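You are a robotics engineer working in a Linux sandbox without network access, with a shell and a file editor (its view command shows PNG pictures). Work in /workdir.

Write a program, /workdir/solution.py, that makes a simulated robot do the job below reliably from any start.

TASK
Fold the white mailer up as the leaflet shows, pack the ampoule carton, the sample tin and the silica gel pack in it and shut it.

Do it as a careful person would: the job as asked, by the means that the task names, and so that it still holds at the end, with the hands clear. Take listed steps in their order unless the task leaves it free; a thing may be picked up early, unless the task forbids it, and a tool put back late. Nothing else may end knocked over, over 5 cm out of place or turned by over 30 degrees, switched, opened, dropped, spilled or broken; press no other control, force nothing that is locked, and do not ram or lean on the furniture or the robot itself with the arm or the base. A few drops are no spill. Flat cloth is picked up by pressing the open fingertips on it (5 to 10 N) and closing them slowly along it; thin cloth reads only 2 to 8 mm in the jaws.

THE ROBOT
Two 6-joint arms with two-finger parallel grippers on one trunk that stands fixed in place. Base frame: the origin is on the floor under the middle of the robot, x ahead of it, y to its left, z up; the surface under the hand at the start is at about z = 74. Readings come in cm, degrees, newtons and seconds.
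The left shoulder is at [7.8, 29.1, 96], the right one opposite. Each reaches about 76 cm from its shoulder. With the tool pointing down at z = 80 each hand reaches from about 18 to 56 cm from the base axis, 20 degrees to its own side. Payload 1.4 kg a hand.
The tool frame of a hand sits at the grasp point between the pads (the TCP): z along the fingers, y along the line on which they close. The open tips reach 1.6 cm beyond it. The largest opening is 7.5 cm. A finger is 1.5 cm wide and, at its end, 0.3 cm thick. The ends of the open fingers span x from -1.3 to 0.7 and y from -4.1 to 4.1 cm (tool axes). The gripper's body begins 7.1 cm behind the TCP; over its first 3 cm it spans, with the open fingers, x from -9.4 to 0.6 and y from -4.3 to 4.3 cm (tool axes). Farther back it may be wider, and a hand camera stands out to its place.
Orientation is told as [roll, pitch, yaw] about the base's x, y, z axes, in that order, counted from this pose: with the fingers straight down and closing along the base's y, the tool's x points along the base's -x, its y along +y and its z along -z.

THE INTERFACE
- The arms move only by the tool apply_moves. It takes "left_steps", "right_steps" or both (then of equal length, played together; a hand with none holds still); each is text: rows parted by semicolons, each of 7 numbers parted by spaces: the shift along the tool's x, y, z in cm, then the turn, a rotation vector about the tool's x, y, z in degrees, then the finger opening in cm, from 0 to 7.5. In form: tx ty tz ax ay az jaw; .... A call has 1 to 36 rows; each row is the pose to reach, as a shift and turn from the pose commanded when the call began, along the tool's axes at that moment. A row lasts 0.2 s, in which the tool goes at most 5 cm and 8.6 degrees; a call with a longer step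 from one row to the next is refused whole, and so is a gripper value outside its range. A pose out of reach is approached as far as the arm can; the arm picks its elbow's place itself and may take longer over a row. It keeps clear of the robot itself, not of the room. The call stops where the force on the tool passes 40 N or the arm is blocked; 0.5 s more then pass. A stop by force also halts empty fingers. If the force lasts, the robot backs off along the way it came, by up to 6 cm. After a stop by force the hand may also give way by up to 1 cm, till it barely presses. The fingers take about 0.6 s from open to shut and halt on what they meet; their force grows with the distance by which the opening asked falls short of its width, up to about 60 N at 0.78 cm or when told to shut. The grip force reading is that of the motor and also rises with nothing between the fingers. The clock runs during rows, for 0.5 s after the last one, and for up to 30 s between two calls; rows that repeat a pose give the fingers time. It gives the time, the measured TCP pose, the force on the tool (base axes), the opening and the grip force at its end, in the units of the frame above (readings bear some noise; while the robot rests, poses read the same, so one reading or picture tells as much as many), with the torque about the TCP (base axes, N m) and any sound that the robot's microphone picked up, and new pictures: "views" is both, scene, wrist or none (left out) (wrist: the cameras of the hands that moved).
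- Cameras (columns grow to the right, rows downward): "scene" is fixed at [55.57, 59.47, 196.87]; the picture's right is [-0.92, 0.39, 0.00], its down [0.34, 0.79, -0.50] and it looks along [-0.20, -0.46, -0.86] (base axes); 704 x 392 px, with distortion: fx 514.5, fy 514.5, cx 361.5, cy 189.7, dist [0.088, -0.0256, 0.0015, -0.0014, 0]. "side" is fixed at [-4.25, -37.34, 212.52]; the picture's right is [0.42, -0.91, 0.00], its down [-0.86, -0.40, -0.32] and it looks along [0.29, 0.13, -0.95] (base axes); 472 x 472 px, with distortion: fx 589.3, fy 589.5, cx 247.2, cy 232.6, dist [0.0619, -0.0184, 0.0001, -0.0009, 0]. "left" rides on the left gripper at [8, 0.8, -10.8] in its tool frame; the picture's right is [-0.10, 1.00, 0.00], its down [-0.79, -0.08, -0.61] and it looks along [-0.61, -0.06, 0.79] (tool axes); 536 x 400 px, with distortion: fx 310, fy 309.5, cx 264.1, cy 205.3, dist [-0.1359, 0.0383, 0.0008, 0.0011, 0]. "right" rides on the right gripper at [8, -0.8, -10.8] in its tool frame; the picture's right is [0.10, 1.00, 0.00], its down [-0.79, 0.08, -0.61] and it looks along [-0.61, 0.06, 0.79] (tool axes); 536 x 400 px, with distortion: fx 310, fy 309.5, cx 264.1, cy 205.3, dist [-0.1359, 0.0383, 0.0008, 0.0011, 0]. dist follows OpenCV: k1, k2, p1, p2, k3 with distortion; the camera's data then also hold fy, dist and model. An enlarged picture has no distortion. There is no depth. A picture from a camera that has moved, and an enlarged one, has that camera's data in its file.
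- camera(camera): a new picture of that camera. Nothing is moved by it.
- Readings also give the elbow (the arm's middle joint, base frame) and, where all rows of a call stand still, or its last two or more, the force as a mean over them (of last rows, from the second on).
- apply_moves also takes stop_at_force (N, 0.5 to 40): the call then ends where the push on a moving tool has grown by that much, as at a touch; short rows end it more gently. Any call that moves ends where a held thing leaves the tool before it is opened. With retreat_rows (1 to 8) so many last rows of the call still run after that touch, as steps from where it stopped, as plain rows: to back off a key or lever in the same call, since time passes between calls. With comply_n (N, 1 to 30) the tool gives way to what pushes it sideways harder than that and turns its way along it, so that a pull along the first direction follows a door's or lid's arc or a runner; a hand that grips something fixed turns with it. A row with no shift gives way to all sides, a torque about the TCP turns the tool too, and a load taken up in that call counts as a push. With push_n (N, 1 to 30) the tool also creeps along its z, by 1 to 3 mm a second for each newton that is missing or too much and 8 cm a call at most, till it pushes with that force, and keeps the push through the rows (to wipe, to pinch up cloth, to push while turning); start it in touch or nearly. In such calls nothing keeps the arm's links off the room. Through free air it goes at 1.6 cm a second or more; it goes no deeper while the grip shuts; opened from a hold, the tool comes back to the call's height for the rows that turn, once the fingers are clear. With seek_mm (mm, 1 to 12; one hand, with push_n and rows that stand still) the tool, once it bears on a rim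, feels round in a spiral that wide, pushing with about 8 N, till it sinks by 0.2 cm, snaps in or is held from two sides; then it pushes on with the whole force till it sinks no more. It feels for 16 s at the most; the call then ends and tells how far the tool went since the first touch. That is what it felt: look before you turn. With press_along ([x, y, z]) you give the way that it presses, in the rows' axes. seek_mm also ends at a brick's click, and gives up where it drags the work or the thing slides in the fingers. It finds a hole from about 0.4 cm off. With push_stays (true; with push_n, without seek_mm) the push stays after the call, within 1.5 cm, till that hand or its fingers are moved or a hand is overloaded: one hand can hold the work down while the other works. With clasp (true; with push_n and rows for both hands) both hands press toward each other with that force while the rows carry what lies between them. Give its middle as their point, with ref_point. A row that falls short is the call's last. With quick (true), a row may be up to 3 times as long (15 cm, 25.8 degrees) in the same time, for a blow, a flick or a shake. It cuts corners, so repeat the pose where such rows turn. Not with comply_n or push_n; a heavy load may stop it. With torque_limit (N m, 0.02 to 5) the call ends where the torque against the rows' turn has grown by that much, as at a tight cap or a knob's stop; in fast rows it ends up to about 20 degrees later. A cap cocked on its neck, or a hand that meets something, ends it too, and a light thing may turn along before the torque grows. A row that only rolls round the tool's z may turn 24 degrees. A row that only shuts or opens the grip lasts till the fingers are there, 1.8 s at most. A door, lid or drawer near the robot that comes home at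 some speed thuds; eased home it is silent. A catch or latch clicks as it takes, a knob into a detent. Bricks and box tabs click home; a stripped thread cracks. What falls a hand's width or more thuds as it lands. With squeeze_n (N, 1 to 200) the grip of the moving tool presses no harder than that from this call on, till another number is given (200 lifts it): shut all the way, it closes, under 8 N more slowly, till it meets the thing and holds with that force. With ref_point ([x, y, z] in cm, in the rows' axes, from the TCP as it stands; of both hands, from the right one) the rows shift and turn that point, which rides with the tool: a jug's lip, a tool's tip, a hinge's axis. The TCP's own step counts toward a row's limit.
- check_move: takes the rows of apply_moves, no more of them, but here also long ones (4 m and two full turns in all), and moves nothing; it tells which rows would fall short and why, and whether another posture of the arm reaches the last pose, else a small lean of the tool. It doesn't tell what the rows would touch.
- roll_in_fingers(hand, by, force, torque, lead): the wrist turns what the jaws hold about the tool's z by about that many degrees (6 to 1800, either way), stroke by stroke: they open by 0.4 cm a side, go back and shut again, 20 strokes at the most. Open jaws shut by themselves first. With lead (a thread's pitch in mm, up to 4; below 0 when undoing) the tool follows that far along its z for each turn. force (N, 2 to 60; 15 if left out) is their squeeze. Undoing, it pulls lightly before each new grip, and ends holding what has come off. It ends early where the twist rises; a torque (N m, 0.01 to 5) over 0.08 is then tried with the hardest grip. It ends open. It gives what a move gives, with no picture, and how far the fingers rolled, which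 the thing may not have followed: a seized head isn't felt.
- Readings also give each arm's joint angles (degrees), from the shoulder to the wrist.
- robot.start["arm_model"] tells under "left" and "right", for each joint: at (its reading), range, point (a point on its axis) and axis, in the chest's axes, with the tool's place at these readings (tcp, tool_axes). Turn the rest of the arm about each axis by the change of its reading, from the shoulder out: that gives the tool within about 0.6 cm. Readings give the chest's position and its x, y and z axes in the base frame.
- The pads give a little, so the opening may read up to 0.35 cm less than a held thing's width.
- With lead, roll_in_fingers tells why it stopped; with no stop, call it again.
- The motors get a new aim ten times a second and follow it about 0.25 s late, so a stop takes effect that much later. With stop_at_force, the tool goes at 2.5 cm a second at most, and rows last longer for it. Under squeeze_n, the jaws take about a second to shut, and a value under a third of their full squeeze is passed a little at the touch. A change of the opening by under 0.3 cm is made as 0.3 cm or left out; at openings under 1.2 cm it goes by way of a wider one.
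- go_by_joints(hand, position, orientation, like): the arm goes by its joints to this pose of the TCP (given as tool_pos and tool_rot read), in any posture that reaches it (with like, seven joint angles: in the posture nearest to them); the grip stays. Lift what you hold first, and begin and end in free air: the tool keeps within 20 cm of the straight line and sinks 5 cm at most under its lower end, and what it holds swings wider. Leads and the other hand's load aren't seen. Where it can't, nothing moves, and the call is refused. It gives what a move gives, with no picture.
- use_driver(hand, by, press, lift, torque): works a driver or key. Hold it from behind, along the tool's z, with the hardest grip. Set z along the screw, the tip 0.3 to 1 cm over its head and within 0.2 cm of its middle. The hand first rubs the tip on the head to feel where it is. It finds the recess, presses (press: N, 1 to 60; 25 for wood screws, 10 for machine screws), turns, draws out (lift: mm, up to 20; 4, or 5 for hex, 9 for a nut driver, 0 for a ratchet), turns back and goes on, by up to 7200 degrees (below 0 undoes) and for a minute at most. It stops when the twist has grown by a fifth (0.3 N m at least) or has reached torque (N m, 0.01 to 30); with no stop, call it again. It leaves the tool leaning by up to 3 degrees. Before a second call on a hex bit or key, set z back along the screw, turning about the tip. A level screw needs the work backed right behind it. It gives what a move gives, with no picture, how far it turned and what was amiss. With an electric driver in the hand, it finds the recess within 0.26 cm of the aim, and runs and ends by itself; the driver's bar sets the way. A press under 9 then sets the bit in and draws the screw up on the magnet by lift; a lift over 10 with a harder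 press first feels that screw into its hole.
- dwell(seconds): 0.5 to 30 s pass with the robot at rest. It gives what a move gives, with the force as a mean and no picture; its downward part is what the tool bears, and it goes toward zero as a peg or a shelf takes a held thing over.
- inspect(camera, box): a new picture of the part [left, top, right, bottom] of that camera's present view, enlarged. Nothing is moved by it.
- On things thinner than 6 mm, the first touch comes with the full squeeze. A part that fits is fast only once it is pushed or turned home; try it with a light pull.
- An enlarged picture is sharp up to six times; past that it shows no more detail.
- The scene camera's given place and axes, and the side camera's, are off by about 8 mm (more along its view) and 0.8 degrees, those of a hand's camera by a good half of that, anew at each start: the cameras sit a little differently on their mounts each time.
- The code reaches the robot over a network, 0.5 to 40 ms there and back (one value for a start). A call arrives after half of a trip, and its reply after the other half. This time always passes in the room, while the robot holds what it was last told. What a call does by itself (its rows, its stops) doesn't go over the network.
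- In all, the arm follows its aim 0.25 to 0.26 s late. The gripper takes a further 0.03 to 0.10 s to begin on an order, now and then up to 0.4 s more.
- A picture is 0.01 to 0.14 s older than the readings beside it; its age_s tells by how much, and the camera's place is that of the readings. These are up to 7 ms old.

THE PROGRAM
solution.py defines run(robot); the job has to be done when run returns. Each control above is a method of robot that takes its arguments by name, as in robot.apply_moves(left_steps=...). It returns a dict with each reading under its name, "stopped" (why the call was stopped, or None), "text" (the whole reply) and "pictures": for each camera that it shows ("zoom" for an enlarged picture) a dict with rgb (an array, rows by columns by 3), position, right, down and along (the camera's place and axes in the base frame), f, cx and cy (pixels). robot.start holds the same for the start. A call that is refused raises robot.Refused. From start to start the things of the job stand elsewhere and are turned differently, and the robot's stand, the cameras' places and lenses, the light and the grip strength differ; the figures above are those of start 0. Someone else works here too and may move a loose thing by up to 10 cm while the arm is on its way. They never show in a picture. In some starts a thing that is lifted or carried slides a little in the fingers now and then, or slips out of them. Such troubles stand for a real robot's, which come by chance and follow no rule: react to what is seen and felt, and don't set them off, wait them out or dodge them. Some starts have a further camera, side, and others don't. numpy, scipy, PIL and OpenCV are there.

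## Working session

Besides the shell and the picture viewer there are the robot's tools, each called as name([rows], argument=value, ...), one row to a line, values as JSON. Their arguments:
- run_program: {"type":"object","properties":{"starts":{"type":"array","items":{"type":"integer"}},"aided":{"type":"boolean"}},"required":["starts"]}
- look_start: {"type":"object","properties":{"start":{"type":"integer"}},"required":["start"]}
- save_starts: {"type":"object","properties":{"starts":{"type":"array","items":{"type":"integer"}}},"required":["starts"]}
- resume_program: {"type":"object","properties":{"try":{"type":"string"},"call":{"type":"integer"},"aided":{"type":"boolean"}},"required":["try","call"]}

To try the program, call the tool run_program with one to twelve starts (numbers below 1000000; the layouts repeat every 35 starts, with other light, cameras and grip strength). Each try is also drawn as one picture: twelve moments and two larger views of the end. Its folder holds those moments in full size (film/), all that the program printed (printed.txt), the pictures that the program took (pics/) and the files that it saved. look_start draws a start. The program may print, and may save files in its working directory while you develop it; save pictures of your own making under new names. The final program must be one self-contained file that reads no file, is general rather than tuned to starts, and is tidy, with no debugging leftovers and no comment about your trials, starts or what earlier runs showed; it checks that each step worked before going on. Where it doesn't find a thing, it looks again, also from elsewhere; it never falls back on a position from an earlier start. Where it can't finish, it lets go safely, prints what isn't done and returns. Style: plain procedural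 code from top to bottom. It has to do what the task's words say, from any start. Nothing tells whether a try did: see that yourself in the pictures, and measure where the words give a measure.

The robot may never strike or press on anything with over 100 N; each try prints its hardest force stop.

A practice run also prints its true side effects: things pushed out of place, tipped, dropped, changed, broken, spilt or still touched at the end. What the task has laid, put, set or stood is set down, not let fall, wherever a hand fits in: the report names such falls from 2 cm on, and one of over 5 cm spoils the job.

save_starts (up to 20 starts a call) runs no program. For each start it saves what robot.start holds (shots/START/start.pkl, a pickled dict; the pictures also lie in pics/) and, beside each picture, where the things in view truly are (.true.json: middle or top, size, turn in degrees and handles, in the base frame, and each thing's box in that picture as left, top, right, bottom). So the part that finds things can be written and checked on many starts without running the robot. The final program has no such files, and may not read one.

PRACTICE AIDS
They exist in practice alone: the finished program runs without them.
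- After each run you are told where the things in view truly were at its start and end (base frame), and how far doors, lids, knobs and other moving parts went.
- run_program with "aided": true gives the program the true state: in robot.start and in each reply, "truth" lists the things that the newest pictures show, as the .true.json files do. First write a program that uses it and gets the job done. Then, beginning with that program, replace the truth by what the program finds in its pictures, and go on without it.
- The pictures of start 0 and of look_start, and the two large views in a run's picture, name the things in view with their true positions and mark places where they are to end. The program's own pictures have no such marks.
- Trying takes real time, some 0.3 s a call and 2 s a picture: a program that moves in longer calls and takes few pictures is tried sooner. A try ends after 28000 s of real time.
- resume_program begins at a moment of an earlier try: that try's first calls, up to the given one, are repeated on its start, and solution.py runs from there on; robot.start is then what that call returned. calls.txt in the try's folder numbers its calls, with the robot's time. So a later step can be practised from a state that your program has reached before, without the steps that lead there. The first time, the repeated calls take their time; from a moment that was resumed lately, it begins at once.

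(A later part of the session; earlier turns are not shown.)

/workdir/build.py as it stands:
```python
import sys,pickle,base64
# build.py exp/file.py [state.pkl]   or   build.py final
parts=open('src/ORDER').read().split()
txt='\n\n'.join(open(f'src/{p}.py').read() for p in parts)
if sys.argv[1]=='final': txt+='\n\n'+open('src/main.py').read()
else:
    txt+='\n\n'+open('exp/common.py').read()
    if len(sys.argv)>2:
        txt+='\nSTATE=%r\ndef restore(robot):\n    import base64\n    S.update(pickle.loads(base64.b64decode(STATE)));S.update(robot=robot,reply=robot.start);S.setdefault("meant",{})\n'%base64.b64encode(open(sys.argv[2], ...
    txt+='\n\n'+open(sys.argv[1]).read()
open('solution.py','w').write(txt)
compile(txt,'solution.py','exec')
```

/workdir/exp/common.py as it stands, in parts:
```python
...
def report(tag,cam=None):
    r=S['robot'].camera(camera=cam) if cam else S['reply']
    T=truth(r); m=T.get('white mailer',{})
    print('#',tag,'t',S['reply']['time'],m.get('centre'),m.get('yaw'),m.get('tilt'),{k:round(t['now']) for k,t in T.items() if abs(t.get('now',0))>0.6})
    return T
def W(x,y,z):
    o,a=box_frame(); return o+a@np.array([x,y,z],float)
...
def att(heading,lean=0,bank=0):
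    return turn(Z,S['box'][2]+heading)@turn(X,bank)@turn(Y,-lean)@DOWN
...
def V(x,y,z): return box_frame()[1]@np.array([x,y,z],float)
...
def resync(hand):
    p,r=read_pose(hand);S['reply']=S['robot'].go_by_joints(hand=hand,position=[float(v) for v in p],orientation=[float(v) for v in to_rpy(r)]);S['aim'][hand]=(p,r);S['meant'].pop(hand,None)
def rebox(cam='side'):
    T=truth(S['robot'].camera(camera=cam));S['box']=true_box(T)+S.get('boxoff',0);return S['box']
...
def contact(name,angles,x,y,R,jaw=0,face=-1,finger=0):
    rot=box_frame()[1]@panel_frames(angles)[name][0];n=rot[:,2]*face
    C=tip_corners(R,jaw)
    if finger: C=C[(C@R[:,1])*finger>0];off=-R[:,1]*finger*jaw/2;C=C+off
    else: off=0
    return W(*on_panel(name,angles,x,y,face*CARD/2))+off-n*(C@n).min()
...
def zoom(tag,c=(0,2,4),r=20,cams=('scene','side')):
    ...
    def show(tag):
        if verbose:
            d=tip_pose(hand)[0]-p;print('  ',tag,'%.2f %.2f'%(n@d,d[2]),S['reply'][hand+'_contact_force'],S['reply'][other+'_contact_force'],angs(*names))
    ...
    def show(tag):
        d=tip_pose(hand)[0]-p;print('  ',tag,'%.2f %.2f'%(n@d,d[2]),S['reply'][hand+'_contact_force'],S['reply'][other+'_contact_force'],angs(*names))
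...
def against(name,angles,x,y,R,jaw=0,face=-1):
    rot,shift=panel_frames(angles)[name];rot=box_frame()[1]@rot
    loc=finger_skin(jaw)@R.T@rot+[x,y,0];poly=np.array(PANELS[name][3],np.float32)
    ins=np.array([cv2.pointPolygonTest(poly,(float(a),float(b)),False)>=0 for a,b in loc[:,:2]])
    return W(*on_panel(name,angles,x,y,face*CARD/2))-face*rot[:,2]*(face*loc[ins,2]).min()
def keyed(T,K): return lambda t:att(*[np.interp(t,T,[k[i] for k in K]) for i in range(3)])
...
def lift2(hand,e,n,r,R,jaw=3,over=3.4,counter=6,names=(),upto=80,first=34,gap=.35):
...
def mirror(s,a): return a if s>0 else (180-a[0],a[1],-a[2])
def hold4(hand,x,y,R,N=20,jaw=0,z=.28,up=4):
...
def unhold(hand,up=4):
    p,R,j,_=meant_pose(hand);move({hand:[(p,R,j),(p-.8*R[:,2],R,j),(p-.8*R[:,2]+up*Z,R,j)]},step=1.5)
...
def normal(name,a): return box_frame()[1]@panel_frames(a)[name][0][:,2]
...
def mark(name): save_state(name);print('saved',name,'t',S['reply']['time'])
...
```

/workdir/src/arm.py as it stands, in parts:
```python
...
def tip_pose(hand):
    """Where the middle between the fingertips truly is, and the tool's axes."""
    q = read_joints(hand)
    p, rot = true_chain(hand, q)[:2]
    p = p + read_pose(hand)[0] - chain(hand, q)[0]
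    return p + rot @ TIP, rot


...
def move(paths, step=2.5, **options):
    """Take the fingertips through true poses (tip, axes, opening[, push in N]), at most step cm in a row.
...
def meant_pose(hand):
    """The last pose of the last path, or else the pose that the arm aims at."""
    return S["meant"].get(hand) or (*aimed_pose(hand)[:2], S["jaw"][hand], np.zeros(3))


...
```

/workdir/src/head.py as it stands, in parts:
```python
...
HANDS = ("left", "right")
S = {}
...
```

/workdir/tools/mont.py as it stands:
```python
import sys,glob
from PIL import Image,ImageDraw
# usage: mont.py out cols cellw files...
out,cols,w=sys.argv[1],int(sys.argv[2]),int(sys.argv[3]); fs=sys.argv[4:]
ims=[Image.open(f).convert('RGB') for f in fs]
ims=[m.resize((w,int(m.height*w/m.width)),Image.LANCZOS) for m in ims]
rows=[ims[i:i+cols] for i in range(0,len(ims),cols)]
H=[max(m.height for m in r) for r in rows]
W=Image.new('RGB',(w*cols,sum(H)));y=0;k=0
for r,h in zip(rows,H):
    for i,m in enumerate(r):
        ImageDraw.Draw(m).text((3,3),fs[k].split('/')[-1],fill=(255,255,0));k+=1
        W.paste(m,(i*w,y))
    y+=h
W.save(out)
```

```bash
cd /workdir
cat > exp/h4.py <<'E'
@guarded
def run():
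    rebox();N=('front wall','right front ear','left front ear')
    A=keyed([17,85,150,170],[(176,10,-25),(174,26,-18),(171,30,-8),(171,20,-4)])
    def at(t,f=0,tilt=0):
        return (against('front',{'front':t},5,-11.7,A(t)),A(t),0,f*normal('front',{'front':t+tilt}))
    move({'right':[at(t,f) for t,f in((70,0),(90,2),(110,4),(135,6))]},step=.6)
    move({'right':[at(138,9,20)]},step=.3);unhold('left',12);show(138,*N)
    for t,f,k in((145,14,15),(152,19,10),(158,23,5),(163,26,0),(168,28,0),(172,30,0),(175,31,0)):
        move({'right':[at(t,f,k)]*2},step=.3);show(t,*N)
        if np.linalg.norm(S['reply']['right_contact_force'])>33:break
    zoom('a',(0,0,3),15)
    move({'right':[at(t,f,k) for t,f,k in((160,15,5),(145,7,20))]},step=.6)
    hold4('left',-4,1.3,att(0,22,0),up=9)
    move({'right':[at(t,f) for t,f in((135,5),(110,2),(85,0),(65,0))]},step=1)
    p,R,j,_=meant_pose('right');move({'right':[(p+V(3,-1,6),R,0)]});report('front free','side')
E
python3 build.py exp/h4.py runs/041_start5/s3.pkl
```

```text
(no output)
```

resume_program(try="runs/041_start5", call=130, aided=true)

```text
start 5: the program ran to its end; ended at 216 s after 7 calls; force stops 1, the hardest at 40 N; side effects: sp box front is still touched; picture: runs/052_start5/film.png
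truly, at the start (base frame, cm): white mailer middle [35.9, -1.4, 74.1], turned -77.0 degrees; ampoule carton middle [27.2, 26.9, 74.8], turned 8.0 degrees; white mailer inside top [36.3, -1.3, 74.3], turned -77.0 degrees; sample tin middle [35.2, 38.1, 74.8], turned -43.0 degrees; silica gel pack middle [27.6, -31.3, 74.8], turned 17.0 degrees; white mailer left inner wall middle [31.5, 17.9, 74.1], turned to 0.0 degrees (shut 90.0, open 0.0); white mailer left wall top middle [32.3, 14.4, 74.1], turned to 0.0 degrees (shut 90.0, open 0.0); white mailer front wall middle [27.0, -3.4, 74.1], turned to 0.0 degrees (shut 90.0, open 0.0); white mailer left back ear middle [42.1, 12.0, 74.1], turned to 0.0 degrees (shut 90.0, open 0.0); white mailer right front ear middle [29.7, -14.7, 74.1], turned to -0.0 degrees (shut 90.0, open 0.0); white mailer left outer wall middle [33.1, 10.9, 74.1], turned to -0.0 degrees (shut 90.0, open 0.0); white mailer left front ear middle [24.5, 8.0, 74.1], turned to -0.0 degrees (shut 90.0, open 0.0); white mailer right outer wall middle [38.7, -13.6, 74.1], turned to -0.0 degrees (shut 90.0, open 0.0); white mailer left lid wing middle [51.3, 13.0, 74.1], turned to 0.0 degrees (shut 90.0, open 0.0); white mailer right wall top middle [39.5, -17.1, 74.1], turned to 0.0 degrees (shut 90.0, open 0.0); white mailer back wall middle [44.8, 0.7, 74.1], turned to -0.0 degrees (shut 90.0, open 0.0)
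truly, at the end (base frame, cm): white mailer middle [46.9, 2.1, 74.3], turned -89.0 degrees; ampoule carton middle [27.2, 26.9, 74.8], turned 8.0 degrees; white mailer inside top [47.3, 2.2, 74.5], turned -89.0 degrees; sample tin middle [35.2, 38.1, 74.8], turned -43.0 degrees; silica gel pack middle [27.6, -31.3, 74.8], turned 17.0 degrees; white mailer right front ear middle [40.8, -9.6, 77.6], turned to -1.2 degrees (shut 90.0, open 0.0); white mailer front wall middle [40.7, 2.1, 77.7], turned to 83.1 degrees (shut 90.0, open 0.0); white mailer left front ear middle [40.5, 13.7, 77.6], turned to -1.2 degrees (shut 90.0, open 0.0); white mailer right outer wall middle [47.1, -10.5, 74.3], turned to 0.0 degrees (shut 90.0, open 0.0); white mailer left outer wall middle [46.7, 14.7, 74.3], turned to -0.0 degrees (shut 90.0, open 0.0); white mailer left wall top middle [46.7, 18.3, 74.3], turned to 0.0 degrees (shut 90.0, open 0.0); white mailer right back ear middle [54.5, -9.4, 76.9], turned to -1.1 degrees (shut 90.0, open 0.0); white mailer right inner wall middle [47.2, -17.6, 74.4], turned to 0.1 degrees (shut 90.0, open 0.0); white mailer back wall middle [54.4, 2.3, 77.0], turned to 63.2 degrees (shut 90.0, open 0.0); white mailer left back ear middle [54.2, 13.9, 76.9], turned to -1.1 degrees (shut 90.0, open 0.0); white mailer left lid wing middle [56.6, 12.4, 85.8], turned to 36.1 degrees (shut 90.0, open 0.0)
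truly, parts that move: white mailer left inner wall turns from 90 (shut) to 0 (open) degrees: 0 at the start, 0 to 0 on the way, -0 at the end; white mailer left wall top turns from 90 (shut) to 0 (open) degrees: 0 at the start, 0 to 0 on the way, 0 at the end; white mailer front wall turns from 90 (shut) to 0 (open) degrees: 0 at the start, 0 to 137.6 on the way, 83.1 at the end; white mailer left back ear turns from 90 (shut) to 0 (open) degrees: 0 at the start, -1.2 to 0 on the way, -1.1 at the end; white mailer right front ear turns from 90 (shut) to 0 (open) degrees: -0 at the start, -5.1 to -0 on the way, -1.2 at the end; white mailer left outer wall turns from 90 (shut) to 0 (open) degrees: -0 at the start, -0 to -0 on the way, -0 at the end; white mailer left front ear turns from 90 (shut) to 0 (open) degrees: -0 at the start, -5.1 to -0 on the way, -1.2 at the end; white mailer right outer wall turns from 90 (shut) to 0 (open) degrees: -0 at the start, -0 to -0 on the way, 0 at the end
!! stopped in row 13 (right hand): the force on the tool passed its limit at 40 N (the readings are from after the stop); the commanded pose is now the measured one []
[('run', 881), ('run', 961), ('unhold', 785), ('move', 280), ('send', 247)] stopped
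   end l [-7.8  1.3  8.2] [-1 -1  1] r [ 3.1 -0.5  5.7] [ 0 -2 -1] | 46.9 2.1 -89.0 2
# end t 215.9 [46.9, 2.1, 74.3] -89.0 2 {'right front ear': -1, 'front wall': 83, 'left front ear': -1, 'right back ear': -1, 'back wall': 63, 'left back ear': -1}
```

```bash
cd /workdir && cat > exp/h4.py <<'E'
@guarded
def run():
    N=('front wall','right front ear','left front ear')
    unhold('left',1);hold4('left',-5.5,2.2,att(0,27,0),up=1.3);rebox()
    A=keyed([17,85,150,170],[(176,10,-25),(174,26,-18),(171,34,-8),(171,32,-4)])
    def at(t,f=0,tilt=0):
        return (against('front',{'front':t},4,-11.7,A(t)),A(t),0,f*normal('front',{'front':t+tilt}))
    move({'right':[at(t,f) for t,f in((70,0),(90,2),(110,4),(135,6))]},step=.6)
    for t,f,k in((145,14,10),(152,19,10),(158,23,5),(163,26,0),(168,28,0),(172,30,0),(175,31,0)):
        move({'right':[at(t,f,k)]*2},step=.3);show(t,*N)
        if np.linalg.norm(S['reply']['right_contact_force'])>33:break
    zoom('a',(0,0,3),15)
    move({'right':[at(t,f,k) for t,f,k in((160,15,5),(145,7,10))]},step=.6)
    move({'right':[at(t,f) for t,f in((135,5),(110,2),(85,0),(65,0))]},step=1)
    p,R,j,_=meant_pose('right');move({'right':[(p+V(3,-1,6),R,0)]});report('front free','side')
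E
python3 build.py exp/h4.py runs/041_start5/s3.pkl
```

```text
(no output)
```

resume_program(try="runs/041_start5", call=130, aided=true)

```text
start 5: the program ran to its end; ended at 225 s after 16 calls; force stops 1, the hardest at 44 N; side effects: sp box is still touched; sp box front is still touched; picture: runs/053_start5/film.png
truly, at the start (base frame, cm): white mailer middle [35.9, -1.4, 74.1], turned -77.0 degrees; ampoule carton middle [27.2, 26.9, 74.8], turned 8.0 degrees; white mailer inside top [36.3, -1.3, 74.3], turned -77.0 degrees; sample tin middle [35.2, 38.1, 74.8], turned -43.0 degrees; silica gel pack middle [27.6, -31.3, 74.8], turned 17.0 degrees; white mailer left inner wall middle [31.5, 17.9, 74.1], turned to 0.0 degrees (shut 90.0, open 0.0); white mailer left wall top middle [32.3, 14.4, 74.1], turned to 0.0 degrees (shut 90.0, open 0.0); white mailer front wall middle [27.0, -3.4, 74.1], turned to 0.0 degrees (shut 90.0, open 0.0); white mailer left back ear middle [42.1, 12.0, 74.1], turned to 0.0 degrees (shut 90.0, open 0.0); white mailer right front ear middle [29.7, -14.7, 74.1], turned to -0.0 degrees (shut 90.0, open 0.0); white mailer left outer wall middle [33.1, 10.9, 74.1], turned to -0.0 degrees (shut 90.0, open 0.0); white mailer left front ear middle [24.5, 8.0, 74.1], turned to -0.0 degrees (shut 90.0, open 0.0); white mailer right outer wall middle [38.7, -13.6, 74.1], turned to -0.0 degrees (shut 90.0, open 0.0); white mailer left lid wing middle [51.3, 13.0, 74.1], turned to 0.0 degrees (shut 90.0, open 0.0); white mailer right wall top middle [39.5, -17.1, 74.1], turned to 0.0 degrees (shut 90.0, open 0.0); white mailer back wall middle [44.8, 0.7, 74.1], turned to -0.0 degrees (shut 90.0, open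 0.0)
truly, at the end (base frame, cm): white mailer middle [40.5, -0.9, 74.1], turned -85.0 degrees; ampoule carton middle [27.2, 26.9, 74.8], turned 8.0 degrees; white mailer inside top [40.9, -0.9, 74.3], turned -85.0 degrees; sample tin middle [35.2, 38.1, 74.8], turned -43.0 degrees; silica gel pack middle [27.6, -31.3, 74.8], turned 17.0 degrees; white mailer right front ear middle [37.6, -10.7, 77.6], turned to -78.4 degrees (shut 90.0, open 0.0); white mailer front wall middle [37.7, -1.2, 75.2], turned to 161.2 degrees (shut 90.0, open 0.0); white mailer left front ear middle [35.9, 8.2, 77.6], turned to -78.3 degrees (shut 90.0, open 0.0); white mailer left outer wall middle [39.4, 11.7, 74.2], turned to 0.0 degrees (shut 90.0, open 0.0); white mailer left back ear middle [46.6, 11.3, 77.0], turned to -1.1 degrees (shut 90.0, open 0.0); white mailer right outer wall middle [41.7, -13.4, 74.2], turned to 0.0 degrees (shut 90.0, open 0.0); white mailer back wall middle [47.7, -0.2, 77.2], turned to 66.9 degrees (shut 90.0, open 0.0); white mailer left wall top middle [39.0, 15.2, 74.2], turned to 0.0 degrees (shut 90.0, open 0.0); white mailer right back ear middle [48.7, -11.8, 77.0], turned to -1.1 degrees (shut 90.0, open 0.0); white mailer right wall top middle [42.0, -17.0, 74.2], turned to 0.3 degrees (shut 90.0, open 0.0); white mailer left lid wing middle [48.2, 10.0, 86.1], turned to 36.2 degrees (shut 90.0, open 0.0)
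truly, parts that move: white mailer left inner wall turns from 90 (shut) to 0 (open) degrees: 0 at the start, 0 to 0 on the way, -0 at the end; white mailer left wall top turns from 90 (shut) to 0 (open) degrees: 0 at the start, 0 to 0 on the way, 0 at the end; white mailer front wall turns from 90 (shut) to 0 (open) degrees: 0 at the start, 0 to 162.2 on the way, 161.2 at the end; white mailer left back ear turns from 90 (shut) to 0 (open) degrees: 0 at the start, -1.2 to 0 on the way, -1.1 at the end; white mailer right front ear turns from 90 (shut) to 0 (open) degrees: -0 at the start, -78.9 to -0 on the way, -78.4 at the end; white mailer left outer wall turns from 90 (shut) to 0 (open) degrees: -0 at the start, -0 to -0 on the way, 0 at the end; white mailer left front ear turns from 90 (shut) to 0 (open) degrees: -0 at the start, -78.9 to -0 on the way, -78.3 at the end; white mailer right outer wall turns from 90 (shut) to 0 (open) degrees: -0 at the start, -0 to -0 on the way, 0 at the end
   145 l [-5.8  1.5  0.2] [-1 -1 20] r [ 4.3 -1.3  3.8] [ 0 -5 10] 144 -18 -18 | 40.5 -0.9 -85.0 
   152 l [-5.8  1.5  0.2] [ 0 -1 21] r [ 4.4 -0.9  3.1] [ 0 -4 13] 152 -44 -44 | 40.5 -0.9 -85.0 
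   158 l [-5.8  1.5  0.2] [-1  1 20] r [ 4.4 -0.4  2.3] [ 1 -5 15] 161 -76 -76 | 40.5 -0.9 -85.0 
   163 l [-5.8  1.6  0.2] [-1  1 19] r [ 4.4 -0.4  2.1] [ 3 -9 28] 162 -79 -79 | 40.5 -0.9 -85.0 
   168 l [-5.8  1.6  0.2] [-1  1 18] r [ 4.5 -0.6  1.5] [ 3 -9 31] 162 -79 -79 | 40.5 -0.9 -85.0 
!! stopped in row 3 (right hand): the force on the tool passed its limit at 44 N (the readings are from after the stop); the commanded pose is now the measured one []
[('run', 881), ('run', 963), ('move', 280), ('send', 247)] stopped
   end l [-5.7  1.6  0.5] [-2 -1  7] r [ 4.1 -0.6  2.3] [ 4 -3 16] | 40.5 -0.9 -85.0 
# end t 225.3 [40.5, -0.9, 74.1] -85.0 0 {'right front ear': -78, 'front wall': 161, 'left front ear': -78, 'left back ear': -1, 'back wall': 67, 'right back ear': -1, 'left lid wing': 36}
```

```bash
cd /workdir
cat >> exp/common.py <<'E'
def walls_up():
    move({'left':[(W(-14,8,6),att(90,20,-12),3)],'right':[(W(8,12,6),att(118,35,0),0)]})
    hold4('right',1,17.5,att(118,35,0),N=22)
    N=('front wall','back wall','lid')
    rebox()
    lift2('left',(-13.88,19.2),V(1,0,0),5.67,att(90,20,-14),names=N,upto=70)
    p,R,j,_=meant_pose('left');move({'left':[(p+V(-5,0,0),R,j),(p+V(-7,0,2),R,j)]},step=1);T=report('free','side')
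    unhold('right');hold4('right',0,-9,att(168,22,0),jaw=4.2);rebox()
    A=keyed([0,90,130],[(95,12,-56),(80,0,-50),(80,5,-35)])
    move({'left':[(W(-17,18.5,5),A(0),0)]});move({'left':[(W(-14,18.5,.7),A(0),0),(W(-11,18.5,.7),A(0),0)]},step=1)
    def at(c,t): return (np.maximum(against('lid',{c:t},-6.6,18.5,A(t))+V(np.interp(t,[0,20,50],[-2.6,-1.3,0]),0,0),(0,-99,74.9)),A(t),0)
    move({'left':[at('base',t) for t in (2,6,12,20)]},step=.7)
    move({'left':[at('base',t) for t in np.linspace(28,60,5)]},step=1.5)
    move({'left':[at('base',t) for t in (50,40,30,20,10,2)]+[(W(-12,18.5,.8),A(0),0)]},step=2)
    unhold('right',5);hold4('right',1,-1.5,att(183,24,-28),N=22,up=5);rebox()
    move({'left':[at('back',t) for t in (2,6,12,20,30,45)]},step=.8)
    move({'left':[at('back',t) for t in np.linspace(55,102,6)]},step=1.5)
    move({'left':[at('back',t) for t in np.linspace(95,38,6)]},step=2)
    unhold('right');hold4('right',13.8,2,att(80,8,45),N=15,up=5);rebox();mark('s2')
    back_over();front_over()
def back_over():
    N=('front wall','back wall','lid','right back ear')
    A=keyed([0,90,130],[(95,12,-56),(80,0,-50),(80,5,-35)])
    at=lambda t:(against('lid',{'back':t},-6.6,18.5,A(t)),A(t),0)
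    move({'left':[at(t) for t in np.linspace(45,130,10)]},step=1.5);show(130,*N)
    R=att(45,20,-10)
    at2=lambda t,f,k=0,y=11.6:(contact('back',{'back':t},-3,y,R),R,0,f*normal('back',{'back':t+k}))
    move({'left':[at2(132,4,0,13.5),at2(135,6)]},step=.7);show('slid',*N)
    for t,f,k in((145,13,10),(153,16,10),(162,18,5)):
        move({'left':[at2(t,f,k)]*2},step=.3);show(t,*N)
    move({'left':[at2(t,f,k) for t,f,k in((152,8,5),(140,5,5),(130,4,0))]},step=.6)
    move({'left':[at2(125,2,0,14),at(120)]},step=1)
    move({'left':[at(t) for t in(110,100,90,80,70)]},step=1)
    p,R,j,_=meant_pose('left');move({'left':[(p+V(-13,0,2),att(90,5,-50),j),(W(-22,0,12),att(45,20,-10),0)]});report('back free','side')
def front_over():
    unhold('right',8);move({'right':[(W(9,0,10),att(180,25,-6),0)]})
    hold4('right',5.5,2,att(180,25,-6),up=8);rebox()
    N=('front wall','back wall','left front ear')
    A=keyed([17,85,150,170],[mirror(-1,k) for k in[(176,10,-25),(174,26,-18),(171,34,-8),(171,32,-4)]]);x=-4.5
    at=lambda t,f=0,k=0,o=0:(against('front',{'front':t},x,-11.7,A(t))+V(0,o,0),A(t),0,f*normal('front',{'front':t+k}))
    move({'left':[(W(-12,-14,8),A(0),0),(W(x,-14,3),A(0),0)]});move({'left':[(W(x,-13.2,.5),A(0),0)]},step=1)
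    move({'left':[(W(x,-11.5,.5),A(0),0),(W(x,-10,.6),A(0),0),at(30,0,0,1.8),at(45,0,0,1.5)]},step=.4)
    move({'left':[at(t,5) for t in(60,75,90,105,120,135)]},step=.6);show(135,*N)
    for t,f,k in((145,13,10),(153,16,10),(162,18,5)):
        move({'left':[at(t,f,k)]*2},step=.3);show(t,*N)
    move({'left':[at(t,f,k) for t,f,k in((152,8,5),(140,5,5),(120,3,0),(100,1,0),(85,0,0),(65,0,0))]},step=.8)
    p,R,j,_=meant_pose('left');move({'left':[(p+V(-3,-3,7),R,0)]});report('front free','side')
E
cat > exp/h5.py <<'E'
@guarded
def run():
    S['boxoff']=np.array([.24,-.55,.19]);rebox()
    walls_up();mark('s3');zoom('a',(0,0,3),18)
E
python3 build.py exp/h5.py runs/024_start5/s1.pkl
```

```text
(no output)
```

resume_program(try="runs/024_start5", call=56, aided=true)

```text
start 5: the program ran to its end; ended at 201 s after 69 calls; force stops 0; side effects: sp box is still touched; picture: runs/054_start5/film.png
truly, at the start (base frame, cm): white mailer middle [35.9, -1.4, 74.1], turned -77.0 degrees; ampoule carton middle [27.2, 26.9, 74.8], turned 8.0 degrees; white mailer inside top [36.3, -1.3, 74.3], turned -77.0 degrees; sample tin middle [35.2, 38.1, 74.8], turned -43.0 degrees; silica gel pack middle [27.6, -31.3, 74.8], turned 17.0 degrees; white mailer left inner wall middle [31.5, 17.9, 74.1], turned to 0.0 degrees (shut 90.0, open 0.0); white mailer left wall top middle [32.3, 14.4, 74.1], turned to 0.0 degrees (shut 90.0, open 0.0); white mailer front wall middle [27.0, -3.4, 74.1], turned to 0.0 degrees (shut 90.0, open 0.0); white mailer left back ear middle [42.1, 12.0, 74.1], turned to 0.0 degrees (shut 90.0, open 0.0); white mailer right front ear middle [29.7, -14.7, 74.1], turned to -0.0 degrees (shut 90.0, open 0.0); white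 mailer left outer wall middle [33.1, 10.9, 74.1], turned to -0.0 degrees (shut 90.0, open 0.0); white mailer left front ear middle [24.5, 8.0, 74.1], turned to -0.0 degrees (shut 90.0, open 0.0); white mailer right outer wall middle [38.7, -13.6, 74.1], turned to -0.0 degrees (shut 90.0, open 0.0); white mailer left lid wing middle [51.3, 13.0, 74.1], turned to 0.0 degrees (shut 90.0, open 0.0); white mailer right wall top middle [39.5, -17.1, 74.1], turned to 0.0 degrees (shut 90.0, open 0.0); white mailer back wall middle [44.8, 0.7, 74.1], turned to -0.0 degrees (shut 90.0, open 0.0)
truly, at the end (base frame, cm): white mailer middle [39.5, -0.7, 74.1], turned -92.0 degrees; ampoule carton middle [27.2, 26.9, 74.8], turned 8.0 degrees; white mailer inside top [39.9, -0.7, 74.3], turned -92.0 degrees; sample tin middle [35.2, 38.1, 74.8], turned -43.0 degrees; silica gel pack middle [27.6, -31.3, 74.8], turned 17.0 degrees; white mailer right outer wall middle [39.0, -13.3, 74.2], turned to 0.0 degrees (shut 90.0, open 0.0); white mailer right back ear middle [46.5, -12.5, 77.0], turned to -19.7 degrees (shut 90.0, open 0.0); white mailer back wall middle [46.1, -1.0, 77.3], turned to 77.8 degrees (shut 90.0, open 0.0); white mailer front wall middle [30.6, -0.4, 75.1], turned to 17.4 degrees (shut 90.0, open 0.0); white mailer left front ear middle [31.1, 11.2, 75.1], turned to 0.0 degrees (shut 90.0, open 0.0); white mailer right wall top middle [38.9, -16.9, 74.2], turned to 0.5 degrees (shut 90.0, open 0.0); white mailer right front ear middle [30.2, -12.0, 75.1], turned to 1.2 degrees (shut 90.0, open 0.0); white mailer right lid wing middle [47.6, -11.7, 86.2], turned to 0.2 degrees (shut 90.0, open 0.0); white mailer right inner wall middle [38.7, -20.4, 74.2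], turned to -0.0 degrees (shut 90.0, open 0.0); white mailer lid middle [48.0, -1.1, 86.1], turned to -0.2 degrees (shut 90.0, open 0.0); white mailer left outer wall middle [40.0, 11.9, 74.2], turned to 0.0 degrees (shut 90.0, open 0.0)
truly, parts that move: white mailer left inner wall turns from 90 (shut) to 0 (open) degrees: 0 at the start, -0.1 to 0 on the way, -0.1 at the end; white mailer left wall top turns from 90 (shut) to 0 (open) degrees: 0 at the start, 0 to 0.1 on the way, 0 at the end; white mailer front wall turns from 90 (shut) to 0 (open) degrees: 0 at the start, 0 to 52.6 on the way, 17.4 at the end; white mailer left back ear turns from 90 (shut) to 0 (open) degrees: 0 at the start, -39.7 to 0.1 on the way, -21.1 at the end; white mailer right front ear turns from 90 (shut) to 0 (open) degrees: -0 at the start, -0.4 to 1.4 on the way, 1.2 at the end; white mailer left outer wall turns from 90 (shut) to 0 (open) degrees: -0 at the start, -0 to 2.4 on the way, 0 at the end; white mailer left front ear turns from 90 (shut) to 0 (open) degrees: -0 at the start, -0 to 0.1 on the way, 0 at the end; white mailer right outer wall turns from 90 (shut) to 0 (open) degrees: -0 at the start, -0 to 2.6 on the way, 0 at the end
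   down -0.34 0.01 [-0.6, 0.7, 3.5] [-3.7, -2.8, 21.5] [None, -0.0, 0.0] [38.5, 0.0, 74.2] -86.0 0
   first 1.38 2.49 [0.0, 8.9, 0.4] [-2.9, -5.6, 22.0] [None, -0.0, 0.0] [38.5, 0.0, 74.2] -86.0 0
# set t 101.2 [38.5, 0.0, 74.2] -86.0 0 {'left lid wing': 8}
   45 1.42 2.45 [0.9, 6.0, -0.8] [-3.9, -4.3, 20.8] [None, -0.0, 0.0] [38.5, 0.0, 74.2] -86.0 0
   70 3.46 3.89 [-2.0, 3.5, 1.5] [-4.5, -2.7, 20.8] [None, -0.0, 0.0] [38.5, 0.0, 74.2] -86.0 0
# free t 108.5 [38.5, 0.0, 74.2] -86.0 0 {'left lid wing': 28}
saved s2 t 160.9
   130 l [-6.4 -1.4 10.3] [1 3 0] r [13.2  2.5  0.1] [ 2 -1 13] - - 5 -4 | 39.4 -1.0 -93.0 
   slid l [-3.   1.7  4.6] [-1  1  6] r [13.2  2.5  0.1] [ 1 -1 12] - 138 2 -9 | 39.3 -1.0 -93.0 
   145 l [-3.   1.   3.8] [-2  4 18] r [13.2  2.5  0.1] [ 1  0 12] - 145 2 -17 | 39.3 -1.0 -93.0 
   153 l [-3.2  0.6  3.3] [-3  3 21] r [13.2  2.5  0.1] [ 0 -1 14] 17 149 2 -26 | 39.3 -1.0 -93.0 
   162 l [-3.3  0.2  2.4] [-4  1 26] r [13.2  2.5  0.1] [ 1  0 12] 17 153 2 -40 | 39.3 -1.0 -93.0 
# back free t 185.3 [39.3, -1.0, 74.1] -93.0 0 {'right back ear': -21, 'right front ear': 1, 'left lid wing': 28, 'back wall': 87}
!! None ["left hand out of reach, approached as far as the arm can: row 1 (row 1: the arm would meet the robot's body; short by 0.9 cm and 0.0 degrees)"]
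[('run', 881), ('run', 1004), ('walls_up', 966), ('front_over', 987), ('move', 280), ('send', 247)] stopped
   end l [ -4.7 -14.1   3.2] [-1 -1  0] r [6.1 1.7 0.3] [ 1 -2 22] | 39.5 -0.7 -92.0 
# end t 200.7 [39.5, -0.7, 74.1] -92.0 0 {'right back ear': -20, 'back wall': 78, 'front wall': 17, 'right front ear': 1}
```

```bash
cd /workdir && grep -n " 160.9 " runs/054_start5/calls.txt; python3 - <<'E'
s=open('exp/common.py').read()
s=s.replace("""    for t,f,k in((145,13,10),(153,16,10),(162,18,5)):
        move({'left':[at2(t,f,k)]*2},step=.3);show(t,*N)
""","""    for t,f,k in((145,16,5),(151,20,5),(156,25,0),(160,28,0),(162,30,0)):
        move({'left':[at2(t,f,k,11.3)]*2},step=.3);show(t,*N)
        if np.linalg.norm(S['reply']['left_contact_force'])>32:break
""")
s=s.replace("[(176,10,-25),(174,26,-18),(171,34,-8),(171,32,-4)]]);x=-4.5","[(176,14,-17),(174,26,-15),(171,34,-8),(171,32,-4)]]);x=-4.5").replace("(W(x,-14,3),A(0),0)]});move({'left':[(W(x,-13.2,.5)","(W(x,-13.4,3),A(0),0)]});move({'left':[(W(x,-13.2,.5)").replace("(W(-12,-14,8),A(0),0)","(W(-12,-11,9),att(4,14,8),0)")
open('exp/common.py','w').write(s)
E
cat > exp/h5.py <<'E'
@guarded
def run():
    back_over();front_over();mark('s3');zoom('a',(0,0,3),18)
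E
python3 build.py exp/h5.py runs/054_start5/s2.pkl
```

```text
100:100 160.9 s apply_moves
101:101 160.9 s camera
```

resume_program(try="runs/054_start5", call=101, aided=true)

```text
start 5: the program ran to its end; ended at 202 s after 25 calls; force stops 0; side effects: sp box right side is still touched; picture: runs/055_start5/film.png
truly, at the start (base frame, cm): white mailer middle [35.9, -1.4, 74.1], turned -77.0 degrees; ampoule carton middle [27.2, 26.9, 74.8], turned 8.0 degrees; white mailer inside top [36.3, -1.3, 74.3], turned -77.0 degrees; sample tin middle [35.2, 38.1, 74.8], turned -43.0 degrees; silica gel pack middle [27.6, -31.3, 74.8], turned 17.0 degrees; white mailer left inner wall middle [31.5, 17.9, 74.1], turned to 0.0 degrees (shut 90.0, open 0.0); white mailer left wall top middle [32.3, 14.4, 74.1], turned to 0.0 degrees (shut 90.0, open 0.0); white mailer front wall middle [27.0, -3.4, 74.1], turned to 0.0 degrees (shut 90.0, open 0.0); white mailer left back ear middle [42.1, 12.0, 74.1], turned to 0.0 degrees (shut 90.0, open 0.0); white mailer right front ear middle [29.7, -14.7, 74.1], turned to -0.0 degrees (shut 90.0, open 0.0); white mailer left outer wall middle [33.1, 10.9, 74.1], turned to -0.0 degrees (shut 90.0, open 0.0); white mailer left front ear middle [24.5, 8.0, 74.1], turned to -0.0 degrees (shut 90.0, open 0.0); white mailer right outer wall middle [38.7, -13.6, 74.1], turned to -0.0 degrees (shut 90.0, open 0.0); white mailer left lid wing middle [51.3, 13.0, 74.1], turned to 0.0 degrees (shut 90.0, open 0.0); white mailer right wall top middle [39.5, -17.1, 74.1], turned to 0.0 degrees (shut 90.0, open 0.0); white mailer back wall middle [44.8, 0.7, 74.1], turned to -0.0 degrees (shut 90.0, open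 0.0)
truly, at the end (base frame, cm): white mailer middle [37.1, 1.5, 74.2], turned -75.0 degrees; ampoule carton middle [27.2, 26.9, 74.8], turned 8.0 degrees; white mailer inside top [37.5, 1.6, 74.3], turned -75.0 degrees; sample tin middle [35.2, 38.1, 74.8], turned -43.0 degrees; silica gel pack middle [27.6, -31.3, 74.8], turned 17.0 degrees; white mailer right outer wall middle [40.4, -10.7, 74.1], turned to 0.3 degrees (shut 90.0, open 0.0); white mailer right back ear middle [47.4, -7.7, 76.9], turned to -18.6 degrees (shut 90.0, open 0.0); white mailer right wall top middle [41.3, -14.2, 74.2], turned to 0.4 degrees (shut 90.0, open 0.0); white mailer left front ear middle [25.6, 10.4, 75.2], turned to 0.0 degrees (shut 90.0, open 0.0); white mailer front wall middle [28.5, -0.8, 75.2], turned to 17.7 degrees (shut 90.0, open 0.0); white mailer right inner wall middle [42.2, -17.6, 74.2], turned to -0.0 degrees (shut 90.0, open 0.0); white mailer right front ear middle [31.6, -12.0, 75.1], turned to 1.0 degrees (shut 90.0, open 0.0); white mailer back wall middle [43.7, 3.2, 77.3], turned to 74.9 degrees (shut 90.0, open 0.0); white mailer right lid wing middle [47.3, -6.9, 86.2], turned to -1.2 degrees (shut 90.0, open 0.0); white mailer lid middle [44.5, 3.3, 86.2], turned to 15.3 degrees (shut 90.0, open 0.0); white mailer left outer wall middle [33.9, 13.6, 74.3], turned to 0.1 degrees (shut 90.0, open 0.0)
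truly, parts that move: white mailer left inner wall turns from 90 (shut) to 0 (open) degrees: 0 at the start, -0.1 to 0 on the way, -0 at the end; white mailer left wall top turns from 90 (shut) to 0 (open) degrees: 0 at the start, 0 to 0.1 on the way, 0 at the end; white mailer front wall turns from 90 (shut) to 0 (open) degrees: 0 at the start, 0 to 52.6 on the way, 17.7 at the end; white mailer left back ear turns from 90 (shut) to 0 (open) degrees: 0 at the start, -75.6 to 0.1 on the way, -25.3 at the end; white mailer right front ear turns from 90 (shut) to 0 (open) degrees: -0 at the start, -0.4 to 1.4 on the way, 1 at the end; white mailer left outer wall turns from 90 (shut) to 0 (open) degrees: -0 at the start, -0 to 2.4 on the way, 0.1 at the end; white mailer left front ear turns from 90 (shut) to 0 (open) degrees: -0 at the start, -0 to 0.1 on the way, 0 at the end; white mailer right outer wall turns from 90 (shut) to 0 (open) degrees: -0 at the start, -0 to 2.6 on the way, 0.3 at the end
   130 l [-6.4 -1.4 10.3] [0 3 1] r [13.2  2.5  0.1] [ 1 -1 14] - - 5 -4 | 39.4 -1.0 -93.0 
   slid l [-3.   1.7  4.6] [-1 -1  7] r [13.2  2.5  0.1] [ 2  0 12] - 138 2 -9 | 39.3 -1.0 -93.0 
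   145 l [-3.1  0.8  3.6] [-2  4 19] r [13.2  2.5  0.1] [ 1 -1 13] - 145 2 -17 | 39.3 -1.0 -93.0 
   151 l [-3.2  0.4  3.1] [-3  4 24] r [13.2  2.5  0.1] [ 0  0 12] 17 149 2 -28 | 39.3 -1.0 -93.0 
   156 l [-3.3 -0.   2.4] [-3  7 25] r [13.2  2.5  0.1] [ 1  1 14] 17 152 2 -38 | 39.3 -1.0 -93.0 
   160 l [-3.3 -0.3  1.8] [-2  7 25] r [13.2  2.5  0.1] [ 0 -1 13] 17 158 2 -57 | 39.3 -1.0 -93.0 
   162 l [-3.3 -0.4  1.4] [-1  7 26] r [13.2  2.5  0.1] [ 1  0 12] 17 163 2 -76 | 39.3 -1.0 -93.0 
# back free t 187.1 [39.3, -1.0, 74.1] -93.0 0 {'right back ear': -38, 'right front ear': 1, 'left lid wing': 28, 'back wall': 94}
!! None ["left hand out of reach, approached as far as the arm can: row 13 (row 13: the arm would meet the robot's body; short by 2.8 cm and 2.0 degrees)"]
[('run', 881), ('run', 1004), ('front_over', 988), ('move', 280), ('send', 247)] stopped
   end l [ -6.6 -12.8   4.6] [-1 -1  0] r [9.3 1.7 0.3] [ 0 -1 22] | 37.1 1.5 -75.0 
# end t 201.9 [37.1, 1.5, 74.2] -75.0 0 {'right back ear': -19, 'front wall': 18, 'right front ear': 1, 'back wall': 75, 'right lid wing': -1, 'lid': 15}
```

```bash
cd /workdir && ls runs/055_start5/film runs/055_start5/pics | tail -30; python3 tools/mont.py tmp/m.png 3 440 $(ls runs/055_start5/pics/*side.png | head -1) $(ls runs/055_start5/film/* | sed -n '7,11p')
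```

```text
00_81s.png
01_86s.png
02_100s.png
03_106s.png
04_122s.png
05_129s.png
06_145s.png
07_153s.png
08_175s.png
09_187s.png
10_202s.png
11_202s.png

runs/055_start5/pics:
129_side.json
129_side.png
144_side.json
144_side.png
152_side.json
152_side.png
154_side.json
154_side.png
155_scene.json
155_scene.png
156_zoom.json
156_zoom.png
157_side.json
157_side.png
158_zoom.json
158_zoom.png
```

View /workdir/tmp/m.png

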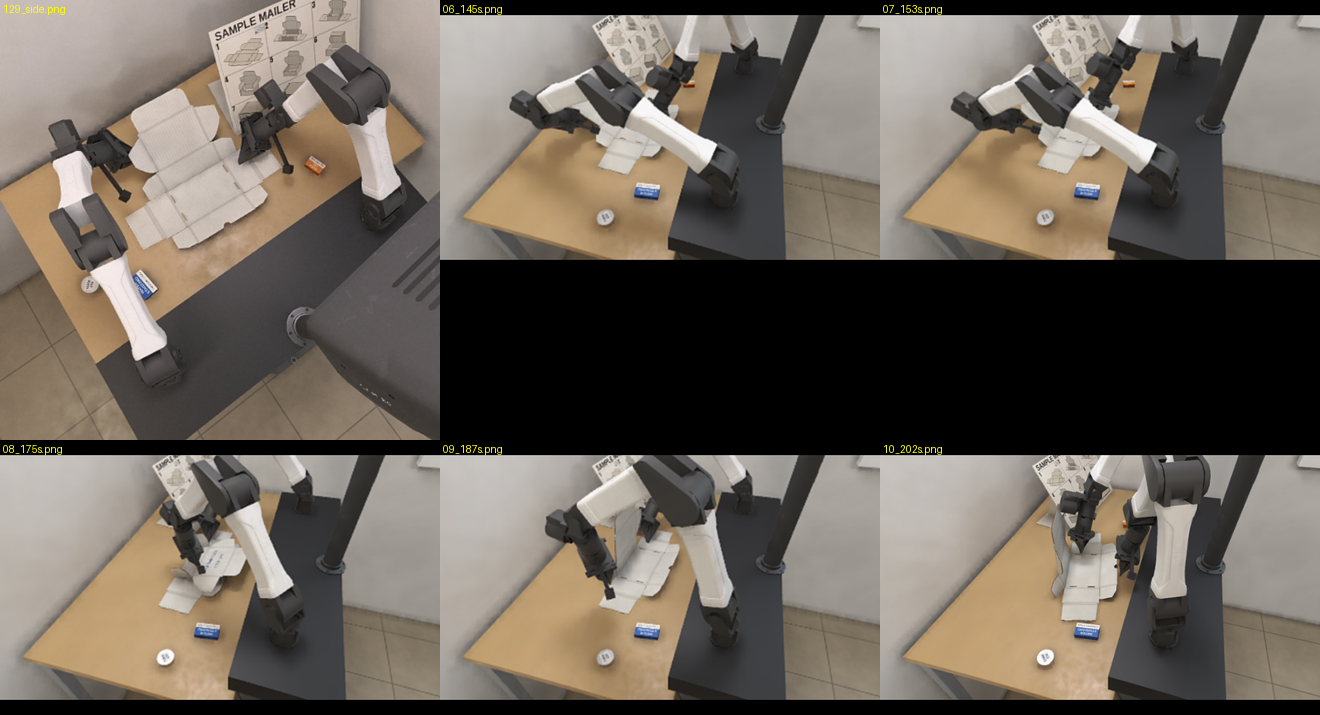

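```bash
cd /workdir && cat > exp/h6.py <<'E'
@guarded
def run():
    for h in HANDS:resync(h)
    report('a','side')
    p,R=tip_pose('left');move({'left':[(p+V(-10,0,3),R,0)]});report('b','side')
    p,R=tip_pose('right');move({'right':[(p+V(4,0,4),R,0),(p+V(8,-6,12),R,0)]});report('c','side');S['robot'].dwell(seconds=10);report('d','side');rebox()
    zoom('a',(0,0,6),18);mark('s3')
E
python3 build.py exp/h6.py runs/054_start5/s2.pkl
```

```text
(no output)
```

resume_program(try="runs/055_start5", call=144, aided=true)

```text
refused: call: 1 to 126 in that try
```

```bash
cd /workdir && grep -n " 187.1 " runs/055_start5/calls.txt
```

```text
112:112 187.1 s apply_moves
113:113 187.1 s camera
```

resume_program(try="runs/055_start5", call=113, aided=true)

```text
start 5: the program ran to its end; ended at 203 s after 14 calls; force stops 0; side effects: none; picture: runs/056_start5/film.png
truly, at the start (base frame, cm): white mailer middle [35.9, -1.4, 74.1], turned -77.0 degrees; ampoule carton middle [27.2, 26.9, 74.8], turned 8.0 degrees; white mailer inside top [36.3, -1.3, 74.3], turned -77.0 degrees; sample tin middle [35.2, 38.1, 74.8], turned -43.0 degrees; silica gel pack middle [27.6, -31.3, 74.8], turned 17.0 degrees; white mailer left inner wall middle [31.5, 17.9, 74.1], turned to 0.0 degrees (shut 90.0, open 0.0); white mailer left wall top middle [32.3, 14.4, 74.1], turned to 0.0 degrees (shut 90.0, open 0.0); white mailer front wall middle [27.0, -3.4, 74.1], turned to 0.0 degrees (shut 90.0, open 0.0); white mailer left back ear middle [42.1, 12.0, 74.1], turned to 0.0 degrees (shut 90.0, open 0.0); white mailer right front ear middle [29.7, -14.7, 74.1], turned to -0.0 degrees (shut 90.0, open 0.0); white mailer left outer wall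 middle [33.1, 10.9, 74.1], turned to -0.0 degrees (shut 90.0, open 0.0); white mailer left front ear middle [24.5, 8.0, 74.1], turned to -0.0 degrees (shut 90.0, open 0.0); white mailer right outer wall middle [38.7, -13.6, 74.1], turned to -0.0 degrees (shut 90.0, open 0.0); white mailer left lid wing middle [51.3, 13.0, 74.1], turned to 0.0 degrees (shut 90.0, open 0.0); white mailer right wall top middle [39.5, -17.1, 74.1], turned to 0.0 degrees (shut 90.0, open 0.0); white mailer back wall middle [44.8, 0.7, 74.1], turned to -0.0 degrees (shut 90.0, open 0.0)
truly, at the end (base frame, cm): white mailer middle [39.3, -1.0, 74.1], turned -93.0 degrees; ampoule carton middle [27.2, 26.9, 74.8], turned 8.0 degrees; white mailer inside top [39.7, -1.0, 74.3], turned -93.0 degrees; sample tin middle [35.2, 38.1, 74.8], turned -43.0 degrees; silica gel pack middle [27.6, -31.3, 74.8], turned 17.0 degrees; white mailer right inner wall middle [38.3, -20.7, 74.2], turned to -0.0 degrees (shut 90.0, open 0.0); white mailer right lid wing middle [43.6, -11.9, 86.4], turned to 0.1 degrees (shut 90.0, open 0.0); white mailer right wall top middle [38.5, -17.2, 74.2], turned to 0.5 degrees (shut 90.0, open 0.0); white mailer right outer wall middle [38.7, -13.6, 74.1], turned to -0.0 degrees (shut 90.0, open 0.0); white mailer right front ear middle [29.9, -12.2, 75.1], turned to 1.3 degrees (shut 90.0, open 0.0); white mailer right back ear middle [46.0, -12.4, 77.4], turned to -37.9 degrees (shut 90.0, open 0.0); white mailer left inner wall middle [40.3, 18.7, 74.2], turned to -0.1 degrees (shut 90.0, open 0.0); white mailer left wall top middle [40.1, 15.2, 74.2], turned to 0.0 degrees (shut 90.0, open 0.0); white mailer left lid wing middle [43.5, 9.1, 86.3], turned to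 28.4 degrees (shut 90.0, open 0.0); white mailer lid middle [44.1, -1.3, 86.4], turned to 1.6 degrees (shut 90.0, open 0.0); white mailer tuck flap middle [43.3, -1.2, 94.9], turned to -0.0 degrees (shut 90.0, open 0.0)
truly, parts that move: white mailer left inner wall turns from 90 (shut) to 0 (open) degrees: 0 at the start, -0.1 to 0 on the way, -0.1 at the end; white mailer left wall top turns from 90 (shut) to 0 (open) degrees: 0 at the start, 0 to 0 on the way, 0 at the end; white mailer front wall turns from 90 (shut) to 0 (open) degrees: 0 at the start, 0 to 17.3 on the way, 17.3 at the end; white mailer left back ear turns from 90 (shut) to 0 (open) degrees: 0 at the start, -75.6 to 0.1 on the way, -37.9 at the end; white mailer right front ear turns from 90 (shut) to 0 (open) degrees: -0 at the start, -0 to 1.4 on the way, 1.3 at the end; white mailer left outer wall turns from 90 (shut) to 0 (open) degrees: -0 at the start, -0 to 0.1 on the way, 0 at the end; white mailer left front ear turns from 90 (shut) to 0 (open) degrees: -0 at the start, -0 to -0 on the way, -0 at the end; white mailer right outer wall turns from 90 (shut) to 0 (open) degrees: -0 at the start, -0 to -0 on the way, -0 at the end
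# a t 188.6 [39.3, -1.0, 74.1] -93.0 0 {'right back ear': -38, 'right front ear': 1, 'left lid wing': 28, 'back wall': 94}
# b t 190.2 [39.3, -1.0, 74.1] -93.0 0 {'right back ear': -38, 'right front ear': 1, 'back wall': 94, 'lid': 2, 'front wall': 17}
# c t 192.7 [39.3, -1.0, 74.1] -93.0 0 {'right front ear': 1, 'right back ear': -38, 'left lid wing': 28, 'lid': 2}
# d t 192.7 [39.3, -1.0, 74.1] -93.0 0 {'right front ear': 1, 'right back ear': -38, 'left lid wing': 28, 'lid': 2}
saved s3 t 192.7
```

```bash
cd /workdir
cat >> exp/common.py <<'E'
def back_over():
    N=('front wall','back wall','lid','tuck flap','left back ear')
    A=keyed([0,90,130],[(95,12,-56),(80,0,-50),(80,5,-35)])
    at=lambda t,l=0:(against('lid',{'back':t,'lid':l},-6.6,18.5,A(t+l)),A(t+l),0)
    move({'left':[at(t) for t in (20,30,45)]},step=.8)
    move({'left':[at(t) for t in np.linspace(55,114,7)]},step=1.5);show(114,*N)
    R=att(5,15,-20);M=att(42,8,-32)
    at2=lambda t,f,k=0,y=11.3,R=R:(contact('back',{'back':t},-4.5,y,R),R,0,f*normal('back',{'back':t+k}))
    move({'left':[at2(115,3,0,14.5,M),at2(116,5)]},step=.7);show('slid',*N)
    move({'left':[at2(125,6),at2(135,9)]},step=.4);show(135,*N)
    for t,f,k in((145,18,5),(151,22,5),(156,26,0),(160,29,0),(162,30,0)):
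        move({'left':[at2(t,f,k)]*2},step=.3);show(t,*N)
        if np.linalg.norm(S['reply']['left_contact_force'])>33:break
    zoom('b',(0,0,6),16)
    move({'left':[at2(t,f,k) for t,f,k in((152,8,5),(140,5,5),(130,3,0))]},step=.6)
    move({'left':[(against('lid',{'back':120,'lid':-20},-5,14.5,M),M,0),at(115,-22)]},step=1)
    move({'left':[at(t,-24) for t in(105,95,85,75)]},step=1)
    p,R,j,_=meant_pose('left');move({'left':[(p+V(-13,0,2),att(90,5,-50),j),(W(-22,0,12),att(45,20,-10),0)]});report('back free','side')
def front_over():
    unhold('right',3)
    hold4('right',5.5,2,att(180,25,-4),up=3);rebox()
    N=('front wall','back wall','left front ear')
    A=keyed([17,85,150,170],[mirror(-1,k) for k in[(176,14,-17),(174,26,-15),(171,34,-8),(171,32,-4)]]);x=-4.5
    at=lambda t,f=0,k=0,o=0:(against('front',{'front':t},x,-11.7,A(t))+V(0,o,0),A(t),0,f*normal('front',{'front':t+k}))
    move({'left':[(W(-12,-11,9),att(4,14,8),0),(W(x,-13.4,3),A(0),0)]});move({'left':[(W(x,-13.2,.5),A(0),0)]},step=1)
    move({'left':[(W(x,-11.5,.5),A(0),0),(W(x,-10,.6),A(0),0),at(30,0,0,1.8),at(45,0,0,1.5)]},step=.4)
    move({'left':[at(t,5) for t in(60,75,90,105,120,135)]},step=.6);show(135,*N)
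    for t,f,k in((145,13,10),(153,17,10),(160,20,5),(162,22,0)):
        move({'left':[at(t,f,k)]*2},step=.3);show(t,*N)
    move({'left':[at(t,f,k) for t,f,k in((152,8,5),(140,5,5),(120,3,0),(100,1,0),(85,0,0),(75,0,0))]},step=.6)
    p,R,j,_=meant_pose('left');move({'left':[(p+V(0,-2.5,0),R,0),(p+V(-3,-3,7),R,0)]});report('front free','side')
E
grep -n "hold4('right',1,-1.5" exp/common.py; sed -n 75,101p runs/054_start5/calls.txt | tr '\n' ';'
```

```text
305:    unhold('right',5);hold4('right',1,-1.5,att(183,24,-28),N=22,up=5);rebox()
451:    unhold('right',5);hold4('right',1,-1.5,att(183,24,-28),N=22,up=5);rebox()
75 108.6 s camera;76 110.6 s apply_moves;77 114.3 s apply_moves;78 115.9 s apply_moves;79 117.0 s apply_moves;80 117.9 s apply_moves;81 117.9 s camera;82 119.9 s apply_moves;83 122.3 s apply_moves;84 125.5 s apply_moves;85 129.1 s apply_moves;86 133.3 s apply_moves;87 135.7 s apply_moves;88 137.6 s apply_moves;89 139.2 s apply_moves;90 139.9 s apply_moves;91 140.9 s apply_moves;92 140.9 s camera;93 145.1 s apply_moves;94 148.1 s apply_moves;95 150.9 s apply_moves;96 153.0 s apply_moves;97 157.7 s apply_moves;98 159.2 s apply_moves;99 159.9 s apply_moves;100 160.9 s apply_moves;101 160.9 s camera;
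```

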